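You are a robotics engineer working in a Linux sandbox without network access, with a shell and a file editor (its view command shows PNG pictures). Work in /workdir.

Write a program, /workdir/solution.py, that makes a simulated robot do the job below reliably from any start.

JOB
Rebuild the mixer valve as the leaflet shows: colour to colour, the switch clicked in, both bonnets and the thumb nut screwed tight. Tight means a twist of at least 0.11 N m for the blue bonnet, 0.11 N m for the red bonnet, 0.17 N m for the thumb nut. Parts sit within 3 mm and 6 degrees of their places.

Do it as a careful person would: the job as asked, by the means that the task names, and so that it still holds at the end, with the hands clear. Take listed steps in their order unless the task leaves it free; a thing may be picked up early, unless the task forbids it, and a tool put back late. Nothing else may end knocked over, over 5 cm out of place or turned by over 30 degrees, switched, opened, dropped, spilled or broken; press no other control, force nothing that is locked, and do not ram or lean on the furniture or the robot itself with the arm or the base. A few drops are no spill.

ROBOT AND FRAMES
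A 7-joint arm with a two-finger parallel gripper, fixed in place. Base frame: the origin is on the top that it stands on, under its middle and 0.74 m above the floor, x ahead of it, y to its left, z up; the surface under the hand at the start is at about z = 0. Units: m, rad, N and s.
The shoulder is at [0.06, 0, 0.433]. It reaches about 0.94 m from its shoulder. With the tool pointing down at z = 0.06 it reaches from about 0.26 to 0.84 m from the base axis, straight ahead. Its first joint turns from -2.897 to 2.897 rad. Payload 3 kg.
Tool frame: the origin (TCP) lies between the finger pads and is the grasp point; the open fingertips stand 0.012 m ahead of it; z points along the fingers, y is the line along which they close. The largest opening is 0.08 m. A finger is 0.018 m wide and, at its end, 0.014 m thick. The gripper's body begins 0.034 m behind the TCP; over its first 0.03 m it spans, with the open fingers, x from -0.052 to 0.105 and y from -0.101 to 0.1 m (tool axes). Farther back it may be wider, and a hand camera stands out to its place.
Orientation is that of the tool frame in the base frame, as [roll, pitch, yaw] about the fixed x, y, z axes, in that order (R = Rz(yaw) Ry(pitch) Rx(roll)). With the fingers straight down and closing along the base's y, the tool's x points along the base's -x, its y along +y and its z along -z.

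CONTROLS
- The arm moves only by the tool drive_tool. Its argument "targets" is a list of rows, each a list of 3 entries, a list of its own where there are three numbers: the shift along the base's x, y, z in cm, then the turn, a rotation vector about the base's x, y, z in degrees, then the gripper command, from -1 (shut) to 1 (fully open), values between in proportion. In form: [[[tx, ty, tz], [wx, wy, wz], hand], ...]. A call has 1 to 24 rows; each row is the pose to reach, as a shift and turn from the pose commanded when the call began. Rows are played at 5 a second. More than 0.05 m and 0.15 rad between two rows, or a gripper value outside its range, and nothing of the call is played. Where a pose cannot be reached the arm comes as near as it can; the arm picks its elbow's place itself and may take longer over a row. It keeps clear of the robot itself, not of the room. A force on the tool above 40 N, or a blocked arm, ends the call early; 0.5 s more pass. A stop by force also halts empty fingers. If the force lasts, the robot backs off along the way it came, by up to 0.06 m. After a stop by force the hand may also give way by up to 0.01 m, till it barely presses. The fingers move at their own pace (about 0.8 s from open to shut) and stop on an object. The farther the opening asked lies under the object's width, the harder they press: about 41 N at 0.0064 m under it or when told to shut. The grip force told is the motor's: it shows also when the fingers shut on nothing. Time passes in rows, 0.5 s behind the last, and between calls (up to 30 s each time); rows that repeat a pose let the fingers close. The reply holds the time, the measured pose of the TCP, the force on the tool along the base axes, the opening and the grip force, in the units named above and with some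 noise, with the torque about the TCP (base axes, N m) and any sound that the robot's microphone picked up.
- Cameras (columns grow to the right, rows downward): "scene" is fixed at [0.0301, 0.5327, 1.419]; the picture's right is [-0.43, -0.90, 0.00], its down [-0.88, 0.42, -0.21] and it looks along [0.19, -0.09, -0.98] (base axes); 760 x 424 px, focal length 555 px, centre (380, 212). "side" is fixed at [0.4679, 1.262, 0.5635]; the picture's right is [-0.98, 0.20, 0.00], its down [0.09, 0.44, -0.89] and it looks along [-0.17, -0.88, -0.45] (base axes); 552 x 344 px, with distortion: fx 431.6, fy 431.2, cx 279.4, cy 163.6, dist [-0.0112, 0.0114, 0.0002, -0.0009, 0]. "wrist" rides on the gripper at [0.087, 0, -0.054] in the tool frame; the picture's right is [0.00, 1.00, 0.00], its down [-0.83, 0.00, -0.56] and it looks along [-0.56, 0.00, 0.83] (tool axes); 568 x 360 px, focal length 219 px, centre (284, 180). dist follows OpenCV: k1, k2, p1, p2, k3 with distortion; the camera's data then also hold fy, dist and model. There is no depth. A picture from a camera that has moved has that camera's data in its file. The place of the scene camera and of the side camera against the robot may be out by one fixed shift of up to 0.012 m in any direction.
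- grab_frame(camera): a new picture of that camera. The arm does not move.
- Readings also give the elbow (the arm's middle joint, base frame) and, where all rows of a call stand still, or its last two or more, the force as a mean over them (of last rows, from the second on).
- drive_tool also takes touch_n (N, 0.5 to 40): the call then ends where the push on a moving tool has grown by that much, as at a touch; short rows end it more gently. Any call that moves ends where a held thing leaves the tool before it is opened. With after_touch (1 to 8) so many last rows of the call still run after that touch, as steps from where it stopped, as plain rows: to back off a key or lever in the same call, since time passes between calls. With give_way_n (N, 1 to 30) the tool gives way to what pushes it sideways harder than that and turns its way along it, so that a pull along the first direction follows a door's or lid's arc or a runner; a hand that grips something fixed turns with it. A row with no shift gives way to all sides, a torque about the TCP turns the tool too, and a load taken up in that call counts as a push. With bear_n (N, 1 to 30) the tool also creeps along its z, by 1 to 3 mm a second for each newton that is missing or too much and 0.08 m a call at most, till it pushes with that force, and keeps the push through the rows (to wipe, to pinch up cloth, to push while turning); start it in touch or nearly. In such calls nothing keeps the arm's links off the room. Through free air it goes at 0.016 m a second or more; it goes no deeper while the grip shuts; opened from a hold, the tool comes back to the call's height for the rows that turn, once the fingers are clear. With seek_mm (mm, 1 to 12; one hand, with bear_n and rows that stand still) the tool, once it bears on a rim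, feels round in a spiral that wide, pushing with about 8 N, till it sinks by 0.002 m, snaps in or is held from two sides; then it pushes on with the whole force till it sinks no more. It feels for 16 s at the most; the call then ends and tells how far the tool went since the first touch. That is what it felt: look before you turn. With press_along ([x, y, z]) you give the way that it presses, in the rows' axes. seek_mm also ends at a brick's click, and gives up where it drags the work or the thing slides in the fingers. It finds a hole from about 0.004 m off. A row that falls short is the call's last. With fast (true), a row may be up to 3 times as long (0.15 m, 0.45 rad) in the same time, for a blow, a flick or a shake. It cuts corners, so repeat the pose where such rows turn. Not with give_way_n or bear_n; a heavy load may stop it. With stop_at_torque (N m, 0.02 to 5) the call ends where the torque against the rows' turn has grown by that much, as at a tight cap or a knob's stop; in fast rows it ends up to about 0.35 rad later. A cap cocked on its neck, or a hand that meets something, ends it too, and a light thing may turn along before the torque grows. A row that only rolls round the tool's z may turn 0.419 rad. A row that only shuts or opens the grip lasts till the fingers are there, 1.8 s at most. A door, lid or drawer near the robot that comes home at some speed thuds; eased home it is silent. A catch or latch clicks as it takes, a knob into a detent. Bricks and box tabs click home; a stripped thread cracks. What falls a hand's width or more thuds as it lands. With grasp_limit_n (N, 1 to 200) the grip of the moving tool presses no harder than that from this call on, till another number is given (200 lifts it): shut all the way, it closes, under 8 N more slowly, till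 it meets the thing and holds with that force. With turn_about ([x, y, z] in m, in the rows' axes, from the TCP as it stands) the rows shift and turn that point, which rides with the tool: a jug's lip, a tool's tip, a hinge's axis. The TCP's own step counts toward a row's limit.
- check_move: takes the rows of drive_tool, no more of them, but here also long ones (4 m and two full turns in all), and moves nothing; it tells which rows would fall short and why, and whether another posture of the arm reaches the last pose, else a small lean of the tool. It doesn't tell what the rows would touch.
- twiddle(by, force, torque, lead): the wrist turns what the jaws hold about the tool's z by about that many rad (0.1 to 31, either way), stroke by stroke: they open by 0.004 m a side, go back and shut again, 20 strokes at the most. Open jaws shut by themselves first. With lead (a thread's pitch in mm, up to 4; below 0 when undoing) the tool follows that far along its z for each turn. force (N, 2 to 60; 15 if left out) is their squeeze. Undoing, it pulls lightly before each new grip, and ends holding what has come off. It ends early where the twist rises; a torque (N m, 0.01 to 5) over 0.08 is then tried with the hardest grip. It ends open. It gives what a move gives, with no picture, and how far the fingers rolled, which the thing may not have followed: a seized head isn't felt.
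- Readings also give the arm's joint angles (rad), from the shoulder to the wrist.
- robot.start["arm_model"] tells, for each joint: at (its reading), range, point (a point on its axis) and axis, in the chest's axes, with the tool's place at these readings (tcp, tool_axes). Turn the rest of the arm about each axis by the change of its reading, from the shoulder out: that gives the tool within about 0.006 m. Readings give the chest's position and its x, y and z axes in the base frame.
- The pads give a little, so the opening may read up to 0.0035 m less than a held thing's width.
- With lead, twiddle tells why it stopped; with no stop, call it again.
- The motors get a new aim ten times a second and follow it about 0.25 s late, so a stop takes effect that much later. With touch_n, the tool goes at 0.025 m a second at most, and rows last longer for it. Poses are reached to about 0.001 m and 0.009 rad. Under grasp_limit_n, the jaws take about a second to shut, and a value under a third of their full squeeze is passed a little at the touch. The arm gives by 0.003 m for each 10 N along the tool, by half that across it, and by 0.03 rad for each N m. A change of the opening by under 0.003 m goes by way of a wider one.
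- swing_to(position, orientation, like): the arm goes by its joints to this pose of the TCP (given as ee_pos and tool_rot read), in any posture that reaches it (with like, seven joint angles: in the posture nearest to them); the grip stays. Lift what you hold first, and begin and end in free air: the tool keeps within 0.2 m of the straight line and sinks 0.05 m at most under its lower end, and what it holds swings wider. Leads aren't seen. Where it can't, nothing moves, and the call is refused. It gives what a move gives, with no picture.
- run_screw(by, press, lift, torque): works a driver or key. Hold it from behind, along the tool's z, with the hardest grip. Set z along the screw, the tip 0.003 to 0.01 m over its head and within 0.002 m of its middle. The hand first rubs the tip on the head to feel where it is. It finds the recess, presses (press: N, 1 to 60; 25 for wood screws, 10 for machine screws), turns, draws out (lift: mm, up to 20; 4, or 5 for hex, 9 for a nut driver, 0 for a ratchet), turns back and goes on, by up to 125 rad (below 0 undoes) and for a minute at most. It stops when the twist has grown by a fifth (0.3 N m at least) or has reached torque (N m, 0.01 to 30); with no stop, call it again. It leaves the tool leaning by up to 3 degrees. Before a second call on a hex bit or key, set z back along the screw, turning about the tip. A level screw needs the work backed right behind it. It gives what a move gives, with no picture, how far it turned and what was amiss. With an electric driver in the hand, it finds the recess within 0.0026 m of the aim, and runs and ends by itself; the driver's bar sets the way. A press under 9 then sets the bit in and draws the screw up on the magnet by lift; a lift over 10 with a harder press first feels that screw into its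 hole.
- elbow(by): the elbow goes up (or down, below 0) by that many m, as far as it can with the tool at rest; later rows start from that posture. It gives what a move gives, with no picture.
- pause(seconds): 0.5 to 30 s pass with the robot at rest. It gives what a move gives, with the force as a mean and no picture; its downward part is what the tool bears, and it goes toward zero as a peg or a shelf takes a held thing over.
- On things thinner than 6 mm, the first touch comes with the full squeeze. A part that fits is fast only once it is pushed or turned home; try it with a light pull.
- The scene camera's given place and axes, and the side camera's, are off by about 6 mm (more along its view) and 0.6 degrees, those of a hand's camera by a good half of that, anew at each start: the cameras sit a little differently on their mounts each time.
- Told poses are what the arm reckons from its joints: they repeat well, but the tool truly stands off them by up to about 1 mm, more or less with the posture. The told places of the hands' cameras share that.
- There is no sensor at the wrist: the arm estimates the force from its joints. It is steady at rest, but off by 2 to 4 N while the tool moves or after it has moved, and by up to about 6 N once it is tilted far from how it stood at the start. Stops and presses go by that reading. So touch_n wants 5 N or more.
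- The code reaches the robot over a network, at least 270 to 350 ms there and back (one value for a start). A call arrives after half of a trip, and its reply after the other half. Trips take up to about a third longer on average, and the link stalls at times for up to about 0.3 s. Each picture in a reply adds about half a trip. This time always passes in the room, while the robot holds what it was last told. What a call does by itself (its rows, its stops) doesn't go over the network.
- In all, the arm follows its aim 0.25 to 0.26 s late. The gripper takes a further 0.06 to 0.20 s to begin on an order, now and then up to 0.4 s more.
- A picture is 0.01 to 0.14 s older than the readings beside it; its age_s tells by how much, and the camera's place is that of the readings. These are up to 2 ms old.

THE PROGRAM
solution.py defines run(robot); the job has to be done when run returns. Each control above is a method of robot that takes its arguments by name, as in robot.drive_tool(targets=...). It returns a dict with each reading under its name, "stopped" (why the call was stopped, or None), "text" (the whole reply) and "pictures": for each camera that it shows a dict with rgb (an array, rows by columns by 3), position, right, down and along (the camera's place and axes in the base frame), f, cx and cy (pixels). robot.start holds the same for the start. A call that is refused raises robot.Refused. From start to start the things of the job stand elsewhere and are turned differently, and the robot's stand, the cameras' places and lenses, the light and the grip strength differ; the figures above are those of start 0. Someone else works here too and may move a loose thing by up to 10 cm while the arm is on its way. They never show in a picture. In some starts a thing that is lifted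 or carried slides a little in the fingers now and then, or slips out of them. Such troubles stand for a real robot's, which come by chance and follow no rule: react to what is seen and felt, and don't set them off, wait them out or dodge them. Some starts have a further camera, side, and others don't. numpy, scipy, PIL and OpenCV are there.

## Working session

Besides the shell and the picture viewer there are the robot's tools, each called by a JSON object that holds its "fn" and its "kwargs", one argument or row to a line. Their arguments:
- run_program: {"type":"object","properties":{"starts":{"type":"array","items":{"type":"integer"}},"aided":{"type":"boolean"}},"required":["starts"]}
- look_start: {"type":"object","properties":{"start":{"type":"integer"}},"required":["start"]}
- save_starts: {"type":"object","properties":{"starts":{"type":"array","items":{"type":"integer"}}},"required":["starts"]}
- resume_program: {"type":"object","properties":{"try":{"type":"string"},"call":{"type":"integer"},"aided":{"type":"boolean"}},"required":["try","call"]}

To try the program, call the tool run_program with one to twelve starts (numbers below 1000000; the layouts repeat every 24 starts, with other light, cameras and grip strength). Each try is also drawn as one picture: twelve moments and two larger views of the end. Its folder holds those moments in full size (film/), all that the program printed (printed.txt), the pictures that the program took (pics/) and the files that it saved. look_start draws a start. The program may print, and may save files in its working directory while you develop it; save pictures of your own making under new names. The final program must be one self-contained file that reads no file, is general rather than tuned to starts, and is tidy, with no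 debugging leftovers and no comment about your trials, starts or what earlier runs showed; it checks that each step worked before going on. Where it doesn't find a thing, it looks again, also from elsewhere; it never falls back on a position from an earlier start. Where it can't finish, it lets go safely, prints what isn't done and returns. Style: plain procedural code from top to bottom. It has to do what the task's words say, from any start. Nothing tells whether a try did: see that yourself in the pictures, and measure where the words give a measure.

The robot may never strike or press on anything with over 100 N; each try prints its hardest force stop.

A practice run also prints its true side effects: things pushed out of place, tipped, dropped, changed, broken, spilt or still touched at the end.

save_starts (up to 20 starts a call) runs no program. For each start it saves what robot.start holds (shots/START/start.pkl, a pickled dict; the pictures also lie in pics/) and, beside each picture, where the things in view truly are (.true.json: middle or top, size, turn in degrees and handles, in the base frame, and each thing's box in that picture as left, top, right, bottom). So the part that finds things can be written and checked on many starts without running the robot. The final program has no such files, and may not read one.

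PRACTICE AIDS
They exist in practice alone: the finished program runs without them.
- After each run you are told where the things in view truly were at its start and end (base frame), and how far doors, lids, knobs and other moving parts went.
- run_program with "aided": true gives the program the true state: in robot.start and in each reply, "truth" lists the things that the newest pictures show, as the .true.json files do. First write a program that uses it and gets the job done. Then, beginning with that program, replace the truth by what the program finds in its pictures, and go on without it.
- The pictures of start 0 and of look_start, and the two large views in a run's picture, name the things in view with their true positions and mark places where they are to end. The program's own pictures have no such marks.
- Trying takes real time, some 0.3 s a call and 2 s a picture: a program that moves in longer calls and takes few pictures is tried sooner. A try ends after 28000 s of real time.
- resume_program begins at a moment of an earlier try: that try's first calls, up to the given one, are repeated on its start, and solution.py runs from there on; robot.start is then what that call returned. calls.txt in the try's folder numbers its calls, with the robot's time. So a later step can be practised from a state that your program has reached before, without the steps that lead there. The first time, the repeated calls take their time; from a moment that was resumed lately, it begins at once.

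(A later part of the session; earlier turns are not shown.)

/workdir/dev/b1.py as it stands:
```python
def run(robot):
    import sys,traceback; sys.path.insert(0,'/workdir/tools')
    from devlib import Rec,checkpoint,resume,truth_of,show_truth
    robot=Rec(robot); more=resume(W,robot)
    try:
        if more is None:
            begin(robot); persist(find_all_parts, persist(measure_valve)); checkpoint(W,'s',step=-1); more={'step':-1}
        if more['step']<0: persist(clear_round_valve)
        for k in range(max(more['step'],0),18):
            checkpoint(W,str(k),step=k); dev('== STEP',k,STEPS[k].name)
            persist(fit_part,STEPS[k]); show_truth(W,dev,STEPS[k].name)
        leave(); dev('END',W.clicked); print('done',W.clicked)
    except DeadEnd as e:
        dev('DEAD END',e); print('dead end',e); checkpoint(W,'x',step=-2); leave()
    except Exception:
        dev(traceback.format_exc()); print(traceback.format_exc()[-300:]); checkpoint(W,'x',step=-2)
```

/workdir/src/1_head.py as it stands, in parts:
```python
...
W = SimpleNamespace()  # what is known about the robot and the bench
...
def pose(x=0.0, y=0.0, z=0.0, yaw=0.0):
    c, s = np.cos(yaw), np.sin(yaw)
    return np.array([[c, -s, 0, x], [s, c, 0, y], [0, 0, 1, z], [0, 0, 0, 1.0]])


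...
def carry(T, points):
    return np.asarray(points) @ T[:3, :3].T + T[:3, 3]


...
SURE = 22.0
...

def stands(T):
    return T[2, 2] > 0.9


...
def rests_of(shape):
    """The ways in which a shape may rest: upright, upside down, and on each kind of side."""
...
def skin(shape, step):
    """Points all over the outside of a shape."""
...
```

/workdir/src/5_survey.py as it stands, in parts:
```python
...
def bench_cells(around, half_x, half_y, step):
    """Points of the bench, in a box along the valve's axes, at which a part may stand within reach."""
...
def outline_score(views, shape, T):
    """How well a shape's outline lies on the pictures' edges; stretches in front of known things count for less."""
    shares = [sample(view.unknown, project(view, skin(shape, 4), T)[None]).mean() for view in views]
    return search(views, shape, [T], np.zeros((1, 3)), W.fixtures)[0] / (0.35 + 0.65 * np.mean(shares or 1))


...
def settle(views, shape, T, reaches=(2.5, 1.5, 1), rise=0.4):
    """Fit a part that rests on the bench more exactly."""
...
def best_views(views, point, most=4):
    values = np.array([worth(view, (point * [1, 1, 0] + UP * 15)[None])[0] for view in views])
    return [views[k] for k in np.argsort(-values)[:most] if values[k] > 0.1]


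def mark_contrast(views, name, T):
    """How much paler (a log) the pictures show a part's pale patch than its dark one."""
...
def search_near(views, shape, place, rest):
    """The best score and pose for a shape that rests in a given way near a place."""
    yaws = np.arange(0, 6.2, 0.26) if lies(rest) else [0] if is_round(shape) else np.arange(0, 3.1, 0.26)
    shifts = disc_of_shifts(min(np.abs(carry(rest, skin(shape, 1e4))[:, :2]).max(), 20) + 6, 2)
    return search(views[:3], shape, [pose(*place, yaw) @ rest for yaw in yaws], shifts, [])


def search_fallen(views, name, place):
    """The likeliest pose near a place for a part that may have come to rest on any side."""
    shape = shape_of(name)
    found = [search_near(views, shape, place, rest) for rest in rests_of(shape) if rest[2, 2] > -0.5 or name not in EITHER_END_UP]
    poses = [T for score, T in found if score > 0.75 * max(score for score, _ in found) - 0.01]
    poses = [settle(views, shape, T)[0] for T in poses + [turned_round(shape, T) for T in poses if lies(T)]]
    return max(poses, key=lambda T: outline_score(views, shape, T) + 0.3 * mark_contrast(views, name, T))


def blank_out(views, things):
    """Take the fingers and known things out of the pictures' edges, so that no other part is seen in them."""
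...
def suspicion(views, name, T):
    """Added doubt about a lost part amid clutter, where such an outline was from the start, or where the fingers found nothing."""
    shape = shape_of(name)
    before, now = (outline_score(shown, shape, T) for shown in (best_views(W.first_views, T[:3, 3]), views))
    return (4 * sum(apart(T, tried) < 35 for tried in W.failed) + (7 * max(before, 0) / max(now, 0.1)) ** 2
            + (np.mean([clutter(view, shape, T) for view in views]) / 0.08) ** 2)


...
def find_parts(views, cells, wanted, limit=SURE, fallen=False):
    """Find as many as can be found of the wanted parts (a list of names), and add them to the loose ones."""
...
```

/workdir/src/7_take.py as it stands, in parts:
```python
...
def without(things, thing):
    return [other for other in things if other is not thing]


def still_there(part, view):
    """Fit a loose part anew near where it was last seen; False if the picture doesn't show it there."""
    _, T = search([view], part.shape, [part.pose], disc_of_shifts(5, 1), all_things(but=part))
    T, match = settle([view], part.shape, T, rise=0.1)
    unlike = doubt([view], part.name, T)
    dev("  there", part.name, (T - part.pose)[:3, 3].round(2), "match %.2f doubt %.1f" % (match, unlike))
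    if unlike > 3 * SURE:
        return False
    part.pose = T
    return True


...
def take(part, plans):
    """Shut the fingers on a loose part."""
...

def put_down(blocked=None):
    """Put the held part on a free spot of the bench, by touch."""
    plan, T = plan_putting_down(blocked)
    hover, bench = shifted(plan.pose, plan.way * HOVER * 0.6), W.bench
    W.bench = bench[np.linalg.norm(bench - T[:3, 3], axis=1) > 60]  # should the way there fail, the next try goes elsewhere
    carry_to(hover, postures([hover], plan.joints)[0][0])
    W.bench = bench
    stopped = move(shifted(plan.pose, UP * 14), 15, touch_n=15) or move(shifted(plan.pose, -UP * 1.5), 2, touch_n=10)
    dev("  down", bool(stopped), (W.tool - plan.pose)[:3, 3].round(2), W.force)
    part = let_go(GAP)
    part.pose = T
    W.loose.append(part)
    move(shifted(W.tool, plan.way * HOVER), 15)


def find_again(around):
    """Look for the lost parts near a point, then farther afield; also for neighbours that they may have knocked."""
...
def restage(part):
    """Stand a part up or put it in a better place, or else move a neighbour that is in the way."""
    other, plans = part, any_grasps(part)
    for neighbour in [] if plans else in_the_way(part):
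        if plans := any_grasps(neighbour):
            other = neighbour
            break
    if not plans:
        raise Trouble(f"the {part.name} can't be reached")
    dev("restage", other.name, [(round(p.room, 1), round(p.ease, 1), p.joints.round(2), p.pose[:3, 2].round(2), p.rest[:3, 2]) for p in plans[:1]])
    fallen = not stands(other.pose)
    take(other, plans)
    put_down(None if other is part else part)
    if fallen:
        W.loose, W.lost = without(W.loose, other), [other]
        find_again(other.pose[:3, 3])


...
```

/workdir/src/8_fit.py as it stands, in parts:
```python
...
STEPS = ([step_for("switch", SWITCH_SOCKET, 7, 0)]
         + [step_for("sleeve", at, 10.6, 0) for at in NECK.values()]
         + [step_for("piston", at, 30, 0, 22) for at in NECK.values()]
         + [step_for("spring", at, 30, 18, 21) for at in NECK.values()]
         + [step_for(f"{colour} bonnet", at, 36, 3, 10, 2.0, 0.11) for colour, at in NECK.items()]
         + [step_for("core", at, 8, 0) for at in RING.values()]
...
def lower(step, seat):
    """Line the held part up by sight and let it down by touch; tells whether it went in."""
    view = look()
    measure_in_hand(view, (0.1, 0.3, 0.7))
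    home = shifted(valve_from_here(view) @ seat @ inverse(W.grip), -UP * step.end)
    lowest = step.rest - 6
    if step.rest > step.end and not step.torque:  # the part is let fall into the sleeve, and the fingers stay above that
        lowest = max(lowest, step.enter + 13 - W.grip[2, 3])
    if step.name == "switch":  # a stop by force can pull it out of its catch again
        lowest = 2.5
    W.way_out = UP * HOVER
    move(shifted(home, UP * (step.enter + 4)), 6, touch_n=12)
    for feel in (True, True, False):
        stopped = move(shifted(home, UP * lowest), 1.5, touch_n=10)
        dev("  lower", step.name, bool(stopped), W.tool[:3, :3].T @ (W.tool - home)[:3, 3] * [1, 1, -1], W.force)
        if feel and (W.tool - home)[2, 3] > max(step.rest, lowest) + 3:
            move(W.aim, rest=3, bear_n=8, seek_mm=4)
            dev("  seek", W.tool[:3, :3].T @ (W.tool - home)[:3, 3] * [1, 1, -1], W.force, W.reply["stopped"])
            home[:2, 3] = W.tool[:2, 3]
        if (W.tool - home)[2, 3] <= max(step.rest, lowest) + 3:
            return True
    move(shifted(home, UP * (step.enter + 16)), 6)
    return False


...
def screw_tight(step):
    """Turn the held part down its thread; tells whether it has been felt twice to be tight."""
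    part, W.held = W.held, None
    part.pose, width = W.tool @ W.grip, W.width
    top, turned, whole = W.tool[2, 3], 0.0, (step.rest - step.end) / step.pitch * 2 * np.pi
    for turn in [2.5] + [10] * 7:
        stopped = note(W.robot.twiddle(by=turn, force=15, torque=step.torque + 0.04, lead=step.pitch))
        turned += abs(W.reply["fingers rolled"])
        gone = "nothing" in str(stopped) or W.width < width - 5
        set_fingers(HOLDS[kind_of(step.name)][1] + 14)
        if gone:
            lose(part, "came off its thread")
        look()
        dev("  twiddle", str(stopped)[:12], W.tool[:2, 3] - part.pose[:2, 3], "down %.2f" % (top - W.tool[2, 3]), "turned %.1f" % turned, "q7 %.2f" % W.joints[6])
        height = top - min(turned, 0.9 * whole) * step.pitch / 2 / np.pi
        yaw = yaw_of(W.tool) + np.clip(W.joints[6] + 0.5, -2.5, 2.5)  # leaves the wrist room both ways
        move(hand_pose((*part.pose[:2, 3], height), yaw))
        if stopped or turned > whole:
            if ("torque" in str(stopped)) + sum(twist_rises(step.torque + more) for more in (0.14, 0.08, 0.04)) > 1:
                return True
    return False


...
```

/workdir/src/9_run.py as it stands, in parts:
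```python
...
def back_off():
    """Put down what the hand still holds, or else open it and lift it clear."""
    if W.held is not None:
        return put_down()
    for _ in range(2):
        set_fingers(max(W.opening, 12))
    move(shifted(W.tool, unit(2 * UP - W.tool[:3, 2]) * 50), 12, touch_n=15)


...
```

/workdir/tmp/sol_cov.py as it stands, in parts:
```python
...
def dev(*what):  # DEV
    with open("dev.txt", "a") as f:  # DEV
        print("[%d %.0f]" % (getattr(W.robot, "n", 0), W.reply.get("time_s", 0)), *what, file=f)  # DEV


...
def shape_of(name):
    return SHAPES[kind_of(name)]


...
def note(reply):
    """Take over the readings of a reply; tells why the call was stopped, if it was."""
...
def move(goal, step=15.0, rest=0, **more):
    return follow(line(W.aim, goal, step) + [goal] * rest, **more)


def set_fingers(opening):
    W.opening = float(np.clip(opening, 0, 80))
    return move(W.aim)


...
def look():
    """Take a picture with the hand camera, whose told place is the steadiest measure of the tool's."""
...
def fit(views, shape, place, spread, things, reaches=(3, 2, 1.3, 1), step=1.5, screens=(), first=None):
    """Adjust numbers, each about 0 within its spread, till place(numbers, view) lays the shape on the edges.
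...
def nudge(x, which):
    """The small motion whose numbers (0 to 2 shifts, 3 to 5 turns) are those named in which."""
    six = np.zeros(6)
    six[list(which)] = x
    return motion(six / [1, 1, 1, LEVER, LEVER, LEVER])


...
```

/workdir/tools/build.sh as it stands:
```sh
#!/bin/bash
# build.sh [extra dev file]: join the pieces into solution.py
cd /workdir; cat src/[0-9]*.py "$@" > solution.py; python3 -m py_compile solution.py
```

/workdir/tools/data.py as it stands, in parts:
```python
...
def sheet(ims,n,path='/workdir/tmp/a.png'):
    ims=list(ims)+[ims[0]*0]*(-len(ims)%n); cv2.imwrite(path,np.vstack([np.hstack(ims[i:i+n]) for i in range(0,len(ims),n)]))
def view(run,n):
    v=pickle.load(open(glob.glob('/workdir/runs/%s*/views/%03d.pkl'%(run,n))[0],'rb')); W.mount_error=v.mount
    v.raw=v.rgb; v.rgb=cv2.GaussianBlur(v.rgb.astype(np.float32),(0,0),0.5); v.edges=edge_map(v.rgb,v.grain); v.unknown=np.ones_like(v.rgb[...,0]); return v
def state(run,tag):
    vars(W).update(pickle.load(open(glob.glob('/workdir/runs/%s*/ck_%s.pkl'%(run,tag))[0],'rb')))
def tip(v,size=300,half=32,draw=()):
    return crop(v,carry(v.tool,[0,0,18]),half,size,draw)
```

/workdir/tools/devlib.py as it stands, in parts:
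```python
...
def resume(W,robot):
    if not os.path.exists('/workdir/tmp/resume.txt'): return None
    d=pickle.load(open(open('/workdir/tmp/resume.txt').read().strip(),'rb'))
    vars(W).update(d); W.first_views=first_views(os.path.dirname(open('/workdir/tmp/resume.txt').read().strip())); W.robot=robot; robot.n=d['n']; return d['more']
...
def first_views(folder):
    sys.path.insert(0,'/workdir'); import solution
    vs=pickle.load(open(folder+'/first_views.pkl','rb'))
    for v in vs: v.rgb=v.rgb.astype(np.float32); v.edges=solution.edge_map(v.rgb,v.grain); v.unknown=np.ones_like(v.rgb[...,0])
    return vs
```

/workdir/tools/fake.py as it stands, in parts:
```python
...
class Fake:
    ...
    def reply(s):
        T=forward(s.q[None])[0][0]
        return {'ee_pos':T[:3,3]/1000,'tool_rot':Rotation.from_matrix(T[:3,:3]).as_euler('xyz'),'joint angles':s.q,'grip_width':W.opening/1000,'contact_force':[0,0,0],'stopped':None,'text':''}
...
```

View /workdir/runs/028_start21/film.png

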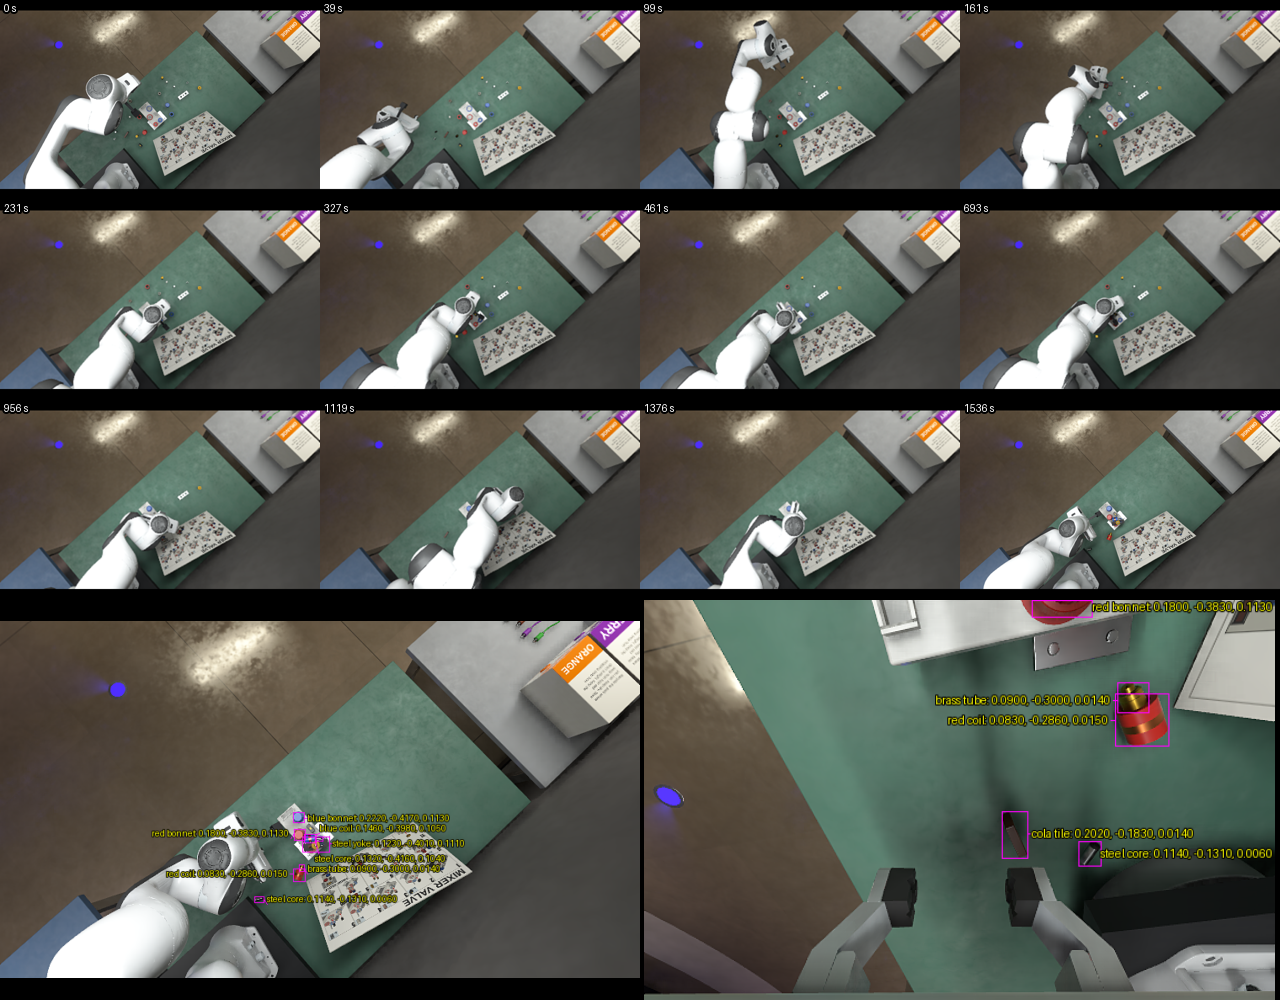

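```bash
cd /workdir && python3 - <<'EOF'
def sub(path,old,new):
    s=open(path).read(); assert s.count(old)==1,(path,old[:50],s.count(old)); open(path,'w').write(s.replace(old,new))
sub('src/1_head.py','''def stands(T):''','''def lowest_of(shape, T):
    return carry(T, skin(shape, 3))[:, 2].min()


def stands(T):''')
sub('src/5_survey.py','''    return max(poses, key=lambda T: outline_score(views, shape, T) + 0.3 * mark_contrast(views, name, T))''',
'''    return max(poses, key=lambda T: outline_score(views, shape, T) + 0.3 * mark_contrast(views, name, T) - 0.02 * lowest_of(shape, T) ** 2)''')
sub('src/5_survey.py','''    """Added doubt about a lost part amid clutter, where such an outline was from the start, or where the fingers found nothing."""''',
'''    """Added doubt about a lost part where the fingers found nothing, where such an outline was from the start,
    amid clutter, or not level with the bench."""''')
sub('src/5_survey.py','''for view in views]) / 0.08) ** 2)''','''for view in views]) / 0.08) ** 2 + lowest_of(shape, T) ** 2)''')
EOF
tools/build.sh dev/b1.py; cat > tmp/t37.py <<'EOF'
import sys; sys.path.insert(0,'/workdir/tools')
from data import *
import solution
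solution.dev=lambda *a:None
from devlib import first_views
def test(run,ck,lo,hi,name,around):
    state(*ck); W.first_views=first_views('runs/'+ck[0]); W.loose=[p for p in W.loose if p.name!=name]; W.failed=[]
    ids=sorted(int(f.split('/')[-1][:-4]) for f in glob.glob('runs/%s/views/*.pkl'%run))
    vs=[view(run,i) for i in ids if lo<i<=hi]; blank_out(vs,[W.valve]+W.fitted+W.loose)
    find_parts(vs,bench_cells(np.array(around),120,120,4),[name],SURE,True)
    print(run,[(round(u,1),p.pose[:3,3].round(1),p.pose[:3,2].round(1)) for u,p in sorted(W.guesses,key=lambda g:g[0])[:4]])
    p=W.loose[-1]; near=best_views(vs,p.pose[:3,3])
    for rest in rests_of(p.shape):
        s,T=search_near(near,p.shape,p.pose[:3,3]*[1,1,0],rest); T=settle(near,p.shape,T)[0]; print('   ',round(s,2),T[2,2].round(1),'outline %.2f low %.2f'%(outline_score(near,p.shape,T),lowest_of(p.shape,T)))
test('028_start21',('027_start21','16'),461,481,'nut',[60,-450,0])
test('028_start21',('027_start21','16'),494,506,'nut',[92,-565,0])
test('027_start48',('027_start48','16'),480,498,'nut',[468,455,0])
test('027_start48',('027_start48','16'),556,567,'nut',[468,513,0])
EOF
python3 tmp/t37.py; grep -n "found\|restage" runs/027_start48/dev.txt | tail -n 12 | cut -c1-150
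```

```text
028_start21 [(0.2, array([  43.6, -464.8,   14.1]), array([ 0.,  0., -1.])), (0.3, array([  43.5, -464.8,   14.2]), array([ 0.,  0., -1.])), (11.5, array([  43.8, -467.2,   12.5]), array([ 0.,  0., -1.])), (94.4, array([  93.8, -402.8,    0.1]), array([0., 0., 1.]))]
    0.55 1.0 outline 0.68 low -2.25
    0.63 -1.0 outline 0.64 low 0.13
    0.24 0.0 outline 0.20 low 0.02
028_start21 [(0.3, array([  92.4, -565.1,   14.1]), array([ 0.,  0., -1.])), (7.5, array([  92.5, -565. ,   -2.7]), array([0., 0., 1.])), (10.5, array([  92.4, -565. ,   -3.2]), array([0., 0., 1.])), (107.3, array([  87.1, -429.8,   12.6]), array([-1. ,  0.1,  0. ]))]
    0.68 1.0 outline 0.70 low -1.73
    0.61 -1.0 outline 0.63 low 0.13
    0.16 0.0 outline 0.16 low 0.07
027_start48 [(0.4, array([468.4, 455.6,  14.1]), array([ 0.,  0., -1.])), (0.5, array([468.4, 455.5,  14.1]), array([ 0.,  0., -1.])), (0.5, array([468.4, 455.5,  14.1]), array([ 0.,  0., -1.])), (5.6, array([468. , 456.2,  -2.1]), array([0., 0., 1.]))]
    0.6 1.0 outline 0.73 low -2.28
    0.61 -1.0 outline 0.68 low 0.06
    0.27 0.0 outline 0.25 low -0.07
027_start48 [(1.8, array([469.3, 513.1,  14. ]), array([ 0.,  0., -1.])), (1.8, array([469.3, 513.1,  13.9]), array([ 0.,  0., -1.])), (23.6, array([469.4, 509.3,  14.1]), array([ 0.,  0., -1.]))]
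    0.45 1.0 outline 0.57 low -1.28
    0.59 -1.0 outline 0.59 low 0.09
    0.27 0.0 outline 0.27 low -0.62
347:[498 1118]   found [('nut', array([468.4 , 455.54,  14.13]), array([ 0.,  0., -1.]), 0.4)] knocked [] missing [] [(0.4, 'nut', array([468., 456., 
348:[498 1118] restage nut [(5.9, 6.9, array([ 0.65,  0.9 ,  0.05,  1.67,  0.61,  0.89, -2.41]), array([-0.45,  0.26, -0.86]), array([ 0.87, -0.5 , -0
357:[523 1169]   found [] knocked [] missing ['nut'] [(17.9, 'nut', array([478., 463.,  12.]), array([ 0.61, -0.79,  0.  ])), (17.9, 'nut', array([478
358:[543 1200]   found [('nut', array([478.11, 462.56,  11.96]), array([ 0.6, -0.8,  0. ]), 7.8)] knocked [] missing [] [(7.8, 'nut', array([478., 463
359:[543 1200] restage nut [(8.7, 8.6, array([ 0.62,  0.83,  0.07,  1.81,  0.85,  0.67, -2.27]), array([-0.31,  0.41, -0.86]), array([0., 0., 1.]))]
367:[567 1249]   found [('nut', array([469.27, 513.14,  13.99]), array([ 0.,  0., -1.]), 1.8)] knocked [] missing [] [(1.8, 'nut', array([469., 513., 
368:[567 1249] restage nut [(5.8, 6.6, array([ 0.71,  0.88,  0.09,  1.75,  0.92,  0.58, -2.13]), array([-0.26,  0.45, -0.86]), array([ 0.5 , -0.87, -0
376:[592 1299]   found [] knocked [] missing ['nut'] [(37.4, 'nut', array([421., 495.,  14.]), array([ 0., -0., -1.])), (42.2, 'nut', array([421., 495
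377:[609 1329]   found [('nut', array([411.96, 502.59,  11.97]), array([ 0.78, -0.62,  0.  ]), 19.0)] knocked [] missing [] [(19.0, 'nut', array([412.
378:[609 1329] restage nut [(8.7, 8.3, array([ 0.74,  0.84,  0.06,  1.79,  0.77,  0.74, -2.32]), array([-0.4 ,  0.32, -0.86]), array([-0.,  0.,  1.]))
386:[633 1382]   found [('nut', array([419.74, 499.19,   0.12]), array([0., 0., 1.]), 0.2)] knocked [] missing [] [(0.2, 'nut', array([420., 499.,   0
412:[680 1626] restage tile [(12.0, 9.0, array([ 0.32,  0.42,  0.02,  2.72, -0.49,  0.53,  0.01]), array([-0.34, -0.37, -0.86]), array([0., 0., 1.]))]
```

```bash
cd /workdir && python3 - <<'EOF'
def sub(path,old,new):
    s=open(path).read(); assert s.count(old)==1,(path,old[:50],s.count(old)); open(path,'w').write(s.replace(old,new))
sub('src/5_survey.py','+ lowest_of(shape, T) ** 2)','+ (lowest_of(shape, T) / 0.7) ** 2)')
sub('src/5_survey.py','- 0.02 * lowest_of(shape, T) ** 2)','- 0.04 * lowest_of(shape, T) ** 2)')
sub('src/8_fit.py','''        if (W.tool - home)[2, 3] <= max(step.rest, lowest) + 3:
            return True
''','''        if step.torque and (W.tool - home)[2, 3] < step.rest - 3.5:  # its thread is not where it should be
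            break
        if (W.tool - home)[2, 3] <= max(step.rest, lowest) + 3:
            return True
''')
sub('src/7_take.py','''def put_down(blocked=None):
    """Put the held part on a free spot of the bench, by touch."""''','''def put_down(blocked=None, sure=True):
    """Put the held part on a free spot of the bench, by touch; unless it is sure to rest as planned, it counts as lost."""''')
sub('src/7_take.py','''    part.pose = T
    W.loose.append(part)
''','''    part.pose = T
    (W.loose if sure else W.lost).append(part)
''')
sub('src/7_take.py','''    fallen = not stands(other.pose)
    take(other, plans)
    put_down(None if other is part else part)
    if fallen:
        W.loose, W.lost = without(W.loose, other), [other]
        find_again(other.pose[:3, 3])
''','''    standing = stands(other.pose)
    take(other, plans)
    put_down(None if other is part else part, standing)
    if W.lost:
        find_again(other.pose[:3, 3])
''')
sub('src/9_run.py','        return put_down()\n','        return put_down(sure=False)\n')
EOF
cat > dev/d2.py <<'EOF'
def run(robot):
    import sys,traceback; sys.path.insert(0,'/workdir/tools')
    from devlib import Rec,checkpoint,resume,truth_of,show_truth
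    robot=Rec(robot); more=resume(W,robot); robot.n=456
    note(robot.start); W.opening=0; dev(W.joints,W.force,W.tool[:3,3]); look()
    for k in range(5):
        set_fingers(33); dev('open',W.force,W.tool[:3,3]); look()
        set_fingers(0); dev('shut',W.width,W.force,W.tool[:3,3])
        if W.width<10: break
        start=W.aim; move(start@pose(yaw=0.25)); dev('turned',W.joints[6],W.force,W.tool[:3,3],W.reply['ft_torque'])
        set_fingers(33); move(start)
EOF
echo /workdir/runs/027_start21/ck_16.pkl > tmp/resume.txt; tools/build.sh dev/d2.py
```

```text
(no output)
```

{"fn": "resume_program", "kwargs": {
  "try": "027_start21",
  "call": 456,
  "aided": true
}}

```text
start 21: the program ran to its end; ended at 1047 s after 31 calls; force stops 0; side effects: none; picture: runs/029_start21/film.png
truly, at the start (base frame, m): ceramic sleeve middle [0.256, -0.536, 0.015], turned 126.0 degrees; white piston middle [0.284, -0.629, 0.009], turned 79.0 degrees; flow spring middle [0.183, -0.733, 0.009], turned 60.0 degrees; steel core middle [0.224, -0.643, 0.015], turned 56.0 degrees; brass tube middle [0.325, -0.624, 0.019], turned 61.0 degrees; blue coil middle [0.097, -0.501, 0.016], turned 54.0 degrees; ceramic sleeve middle [0.353, -0.354, 0.015], turned 119.0 degrees; white piston middle [0.276, -0.279, 0.009], turned 124.0 degrees; flow spring middle [0.234, -0.103, 0.009], turned 80.0 degrees; steel core middle [0.263, -0.144, 0.015], turned 63.0 degrees; brass tube middle [0.146, -0.23, 0.019], turned 114.0 degrees; red coil middle [0.23, -0.328, 0.016], turned 62.0 degrees; steel yoke middle [0.138, -0.65, 0.009], turned 83.0 degrees; cola tile middle [0.202, -0.183, 0.014], turned 105.0 degrees; blue bonnet middle [0.161, -0.522, 0.02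], turned 61.0 degrees; red bonnet middle [0.13, -0.284, 0.02], turned 78.0 degrees
truly, at the end (base frame, m): ceramic sleeve middle [0.222, -0.417, 0.105], turned 155.0 degrees; white piston middle [0.223, -0.417, 0.099], turned 48.0 degrees; flow spring middle [0.18, -0.382, 0.117], turned 91.0 degrees; steel core middle [0.122, -0.381, 0.105], turned -33.0 degrees; brass tube middle [0.122, -0.38, 0.117], turned -27.0 degrees; blue coil middle [0.122, -0.42, 0.114], turned -36.0 degrees; ceramic sleeve middle [0.18, -0.383, 0.105], turned 119.0 degrees; white piston middle [0.179, -0.383, 0.099], turned 122.0 degrees; flow spring middle [0.222, -0.418, 0.117], turned -101.0 degrees; steel core middle [0.122, -0.42, 0.105], turned 63.0 degrees; brass tube middle [0.122, -0.42, 0.117], turned 84.0 degrees; red coil middle [0.122, -0.38, 0.114], turned 62.0 degrees; steel yoke middle [0.122, -0.401, 0.127], turned 90.0 degrees; cola tile middle [0.202, -0.183, 0.014], turned 105.0 degrees; blue bonnet middle [0.222, -0.417, 0.113], turned 95.0 degrees; red bonnet middle [0.18, -0.383, 0.113], turned 54.0 degrees
```

```bash
cd /workdir && cut -c1-160 runs/029_start21/dev.txt; python3 - <<'EOF'
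import sys; sys.path.insert(0,'/workdir/tools')
from data import *
run='029_start21'; state('027_start21','16')
ids=sorted(int(f.split('/')[-1][:-4]) for f in glob.glob('runs/%s/views/*.pkl'%run)); ims=[]
for n in ids:
    v=view(run,n); T=W.valve.pose@pose(0,0,52); sh=shape_of('nut')
    x,m=fit([v],sh,lambda x,_:T@nudge(x,range(6)),[1,1,2,6,6,1],[],(3,2,1.3,1),0.7); print(n,x,m)
    ims.append(tip(v,400,32))
sheet(ims,3)
EOF
```

```text
[456 1011]     ! None stopped in row 7: the force on the tool changed by as much a
[456 1011] [-1.76  0.25  0.28  2.68 -0.3   0.24  0.38] [-4.2  0.8 -1.2] [ 122.57 -399.85  157.13]
[458 1013] open [ 0.7  0.4 -0.5] [ 122.57 -399.61  159.9 ]
[460 1015] shut 23.8 [-0.5  0.9 -0.5] [ 122.35 -399.65  159.56]
[461 1016] turned 0.578 [-0.1 -0.5 -0.5] [ 122.25 -399.45  159.56] [0.14, -0.02, -0.08]
[464 1020] open [ 0.3 -0.4 -0.6] [ 122.45 -399.55  159.56]
[466 1021] shut 24.2 [-2.3 -0.2 -0.8] [ 121.98 -399.47  159.35]
[467 1023] turned 0.567 [-4.8  0.  -2.7] [ 121.98 -399.47  159.25] [0.16, 0.24, -0.12]
[470 1027] open [ 1.   0.6 -1. ] [ 123.38 -399.77  159.35]
[472 1029] shut 23.8 [-4.  -0.4 -1. ] [ 122.13 -399.92  159.31]
[473 1030] turned 0.559 [-3.1  0.  -0.8] [ 122.03 -399.92  159.31] [0.16, 0.29, 0.0]
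[476 1034] open [-0.3  0.8 -0.7] [ 123.23 -399.62  159.21]
[478 1036] shut 24.2 [-3.3  0.5 -1.3] [ 122.27 -399.54  159.13]
[479 1037] turned 0.545 [-3.  -0.8 -0.4] [ 122.17 -399.54  159.13] [0.24, 0.28, -0.29]
[482 1041] open [-0.6  0.1 -0.3] [ 123.17 -399.64  158.93]
[484 1043] shut 23.8 [-1.9 -1.2 -0.6] [ 122.07 -399.59  159.23]
[485 1044] turned 0.543 [-2.1 -1.7 -1.5] [ 121.97 -399.49  159.13] [0.26, 0.3, -0.17]
457 [-1.51 -0.39 -0.32  0.18 -1.02  0.  ] 0.8043617172548813
459 [-1.32  0.2  -1.93  0.14 -1.47  0.  ] 0.7303943025270694
465 [-1.03 -0.32 -1.91 -0.36 -1.26  0.  ] 0.7381346569123985
471 [-0.74 -0.09 -2.12 -0.11 -1.43  0.  ] 0.7269269643400648
477 [-0.79 -0.02 -2.16 -0.03 -1.19  0.  ] 0.7282309701892549
483 [-1.39 -0.04 -2.42  0.09 -1.21  0.  ] 0.7223700110080222
```

View /workdir/tmp/a.png

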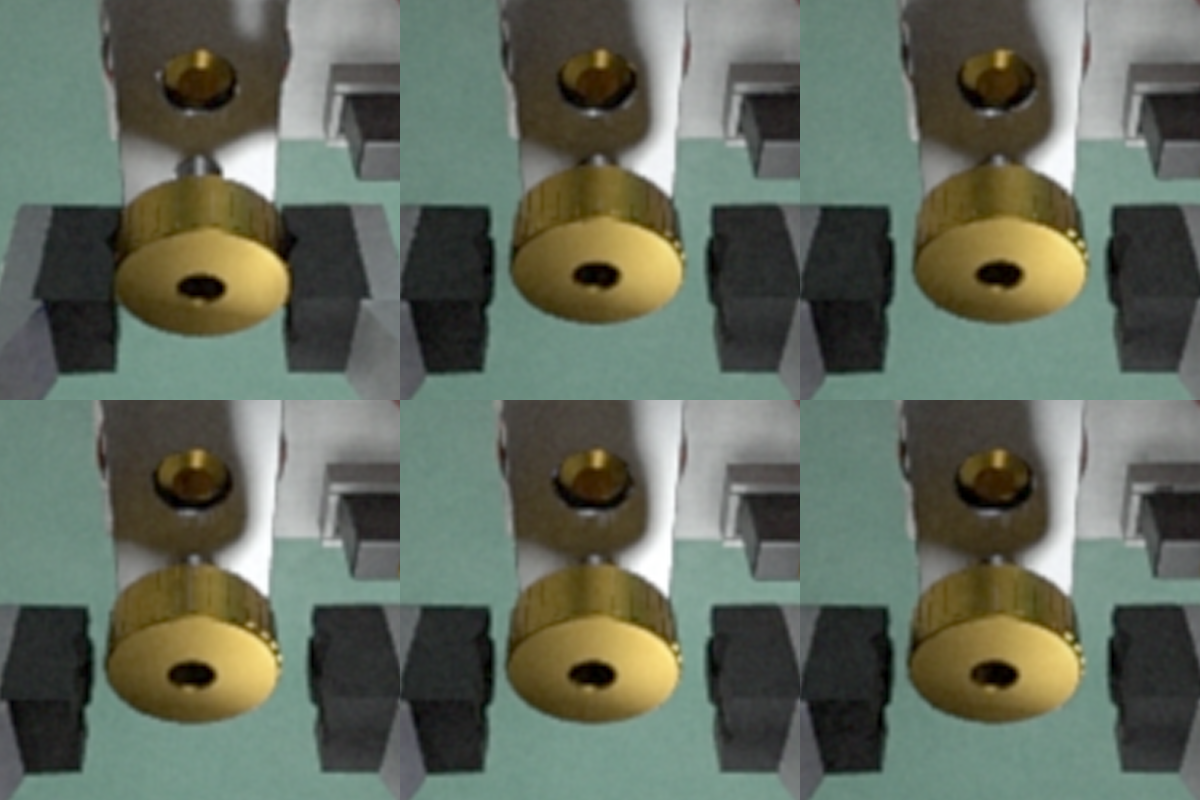

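```bash
cd /workdir && python3 - <<'EOF'
def sub(path,old,new):
    s=open(path).read(); assert s.count(old)==1,(path,old[:50],s.count(old)); open(path,'w').write(s.replace(old,new))
sub('src/8_fit.py','''    part, W.held = W.held, None
    part.pose, width = W.tool @ W.grip, W.width
''','''    touched = W.tool
    move(W.aim, rest=1)
    dev("  eased", (W.tool - touched)[:3, 3], W.force)
    move(touched, 1.5, rest=1)  # the hand eases off after a touch, which lifts the part from its thread
    dev("  back", (W.tool - touched)[:3, 3], W.force)
    part, W.held = W.held, None
    part.pose, width = W.tool @ W.grip, W.width
''')
EOF
cat > dev/d2.py <<'EOF'
def run(robot):
    import sys,traceback; sys.path.insert(0,'/workdir/tools')
    from devlib import Rec,checkpoint,resume,truth_of,show_truth
    robot=Rec(robot); more=resume(W,robot); robot.n=456
    note(robot.start); W.opening=0
    W.held=[p for p in W.loose if p.name=='nut'][0]; W.loose=without(W.loose,W.held); W.grip=pose(-0.22,-0.4,16.13)@np.diag([1.,-1,-1,1])
    dev(screw_tight(STEPS[16]))
EOF
tools/build.sh dev/d2.py
```

```text
(no output)
```

{"fn": "resume_program", "kwargs": {
  "try": "027_start21",
  "call": 456,
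  "aided": true
}}

```text
start 21: the program ran to its end; ended at 1233 s after 34 calls; force stops 0; side effects: none; picture: runs/030_start21/film.png
truly, at the start (base frame, m): ceramic sleeve middle [0.256, -0.536, 0.015], turned 126.0 degrees; white piston middle [0.284, -0.629, 0.009], turned 79.0 degrees; flow spring middle [0.183, -0.733, 0.009], turned 60.0 degrees; steel core middle [0.224, -0.643, 0.015], turned 56.0 degrees; brass tube middle [0.325, -0.624, 0.019], turned 61.0 degrees; blue coil middle [0.097, -0.501, 0.016], turned 54.0 degrees; ceramic sleeve middle [0.353, -0.354, 0.015], turned 119.0 degrees; white piston middle [0.276, -0.279, 0.009], turned 124.0 degrees; flow spring middle [0.234, -0.103, 0.009], turned 80.0 degrees; steel core middle [0.263, -0.144, 0.015], turned 63.0 degrees; brass tube middle [0.146, -0.23, 0.019], turned 114.0 degrees; red coil middle [0.23, -0.328, 0.016], turned 62.0 degrees; steel yoke middle [0.138, -0.65, 0.009], turned 83.0 degrees; cola tile middle [0.202, -0.183, 0.014], turned 105.0 degrees; blue bonnet middle [0.161, -0.522, 0.02], turned 61.0 degrees; red bonnet middle [0.13, -0.284, 0.02], turned 78.0 degrees
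truly, at the end (base frame, m): brass tube middle [0.122, -0.38, 0.117], turned -27.0 degrees; blue coil middle [0.122, -0.42, 0.114], turned -36.0 degrees; red coil middle [0.122, -0.38, 0.114], turned 62.0 degrees; steel yoke middle [0.122, -0.401, 0.126], turned 90.0 degrees; cola tile middle [0.202, -0.183, 0.014], turned 105.0 degrees; blue bonnet middle [0.222, -0.417, 0.113], turned 95.0 degrees; red bonnet middle [0.18, -0.383, 0.113], turned 54.0 degrees; thumb nut middle [0.122, -0.4, 0.142], turned 23.0 degrees; micro switch middle [0.17, -0.422, 0.101], turned 90.0 degrees; leaflet middle [-0.092, -0.469, 0.133], turned 76.0 degrees
```

```bash
cd /workdir && cut -c1-160 runs/030_start21/dev.txt
```

```text
[456 1011]     ! None stopped in row 7: the force on the tool changed by as much a
[457 1012]   eased [-0.1 -0.1  1.6] [-2.6  1.2 -0.8]
[458 1014]   back [-0.1 -0.1  1.7] [-2.7  1.1 -0.8]
[461 1032]   twiddle None [-0.15  0.35] down -0.66 turned 2.5 q7 0.31
[465 1078]   twiddle None [-0.21  0.66] down 1.97 turned 12.5 q7 -0.01
[469 1123]   twiddle None [-0.15  0.68] down 4.97 turned 22.5 q7 0.02
[473 1168]   twiddle None [-0.07  1.01] down 6.87 turned 32.5 q7 0.05
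[477 1214]   twiddle None [0.21 1.24] down 8.75 turned 42.5 q7 0.02
[480 1220]     ! None stopped in row 5: the torque grew by the amount asked; the c
[480 1220]   twist 0.31 True at 0.49 grip 33.1
[484 1226]     ! None stopped in row 2: the torque grew by the amount asked; the c
[484 1226]   twist 0.25 True at 0.01 grip 32.6
[488 1231]     ! None stopped in row 2: the torque grew by the amount asked; the c
[488 1231]   twist 0.21 True at 0.06 grip 32.6
[490 1233] True
```

```bash
cd /workdir && python3 - <<'EOF'
def sub(path,old,new):
    s=open(path).read(); assert s.count(old)==1,(path,old[:50],s.count(old)); open(path,'w').write(s.replace(old,new))
sub('src/8_fit.py','''    move(W.aim, rest=1)
    dev("  eased"''','''    note(W.robot.pause(seconds=0.8))
    dev("  eased"''')
sub('src/8_fit.py','min(turned, 0.9 * whole)','min(turned, 0.75 * whole)')
EOF
rm tmp/resume.txt; tools/build.sh dev/b1.py
```

```text
(no output)
```

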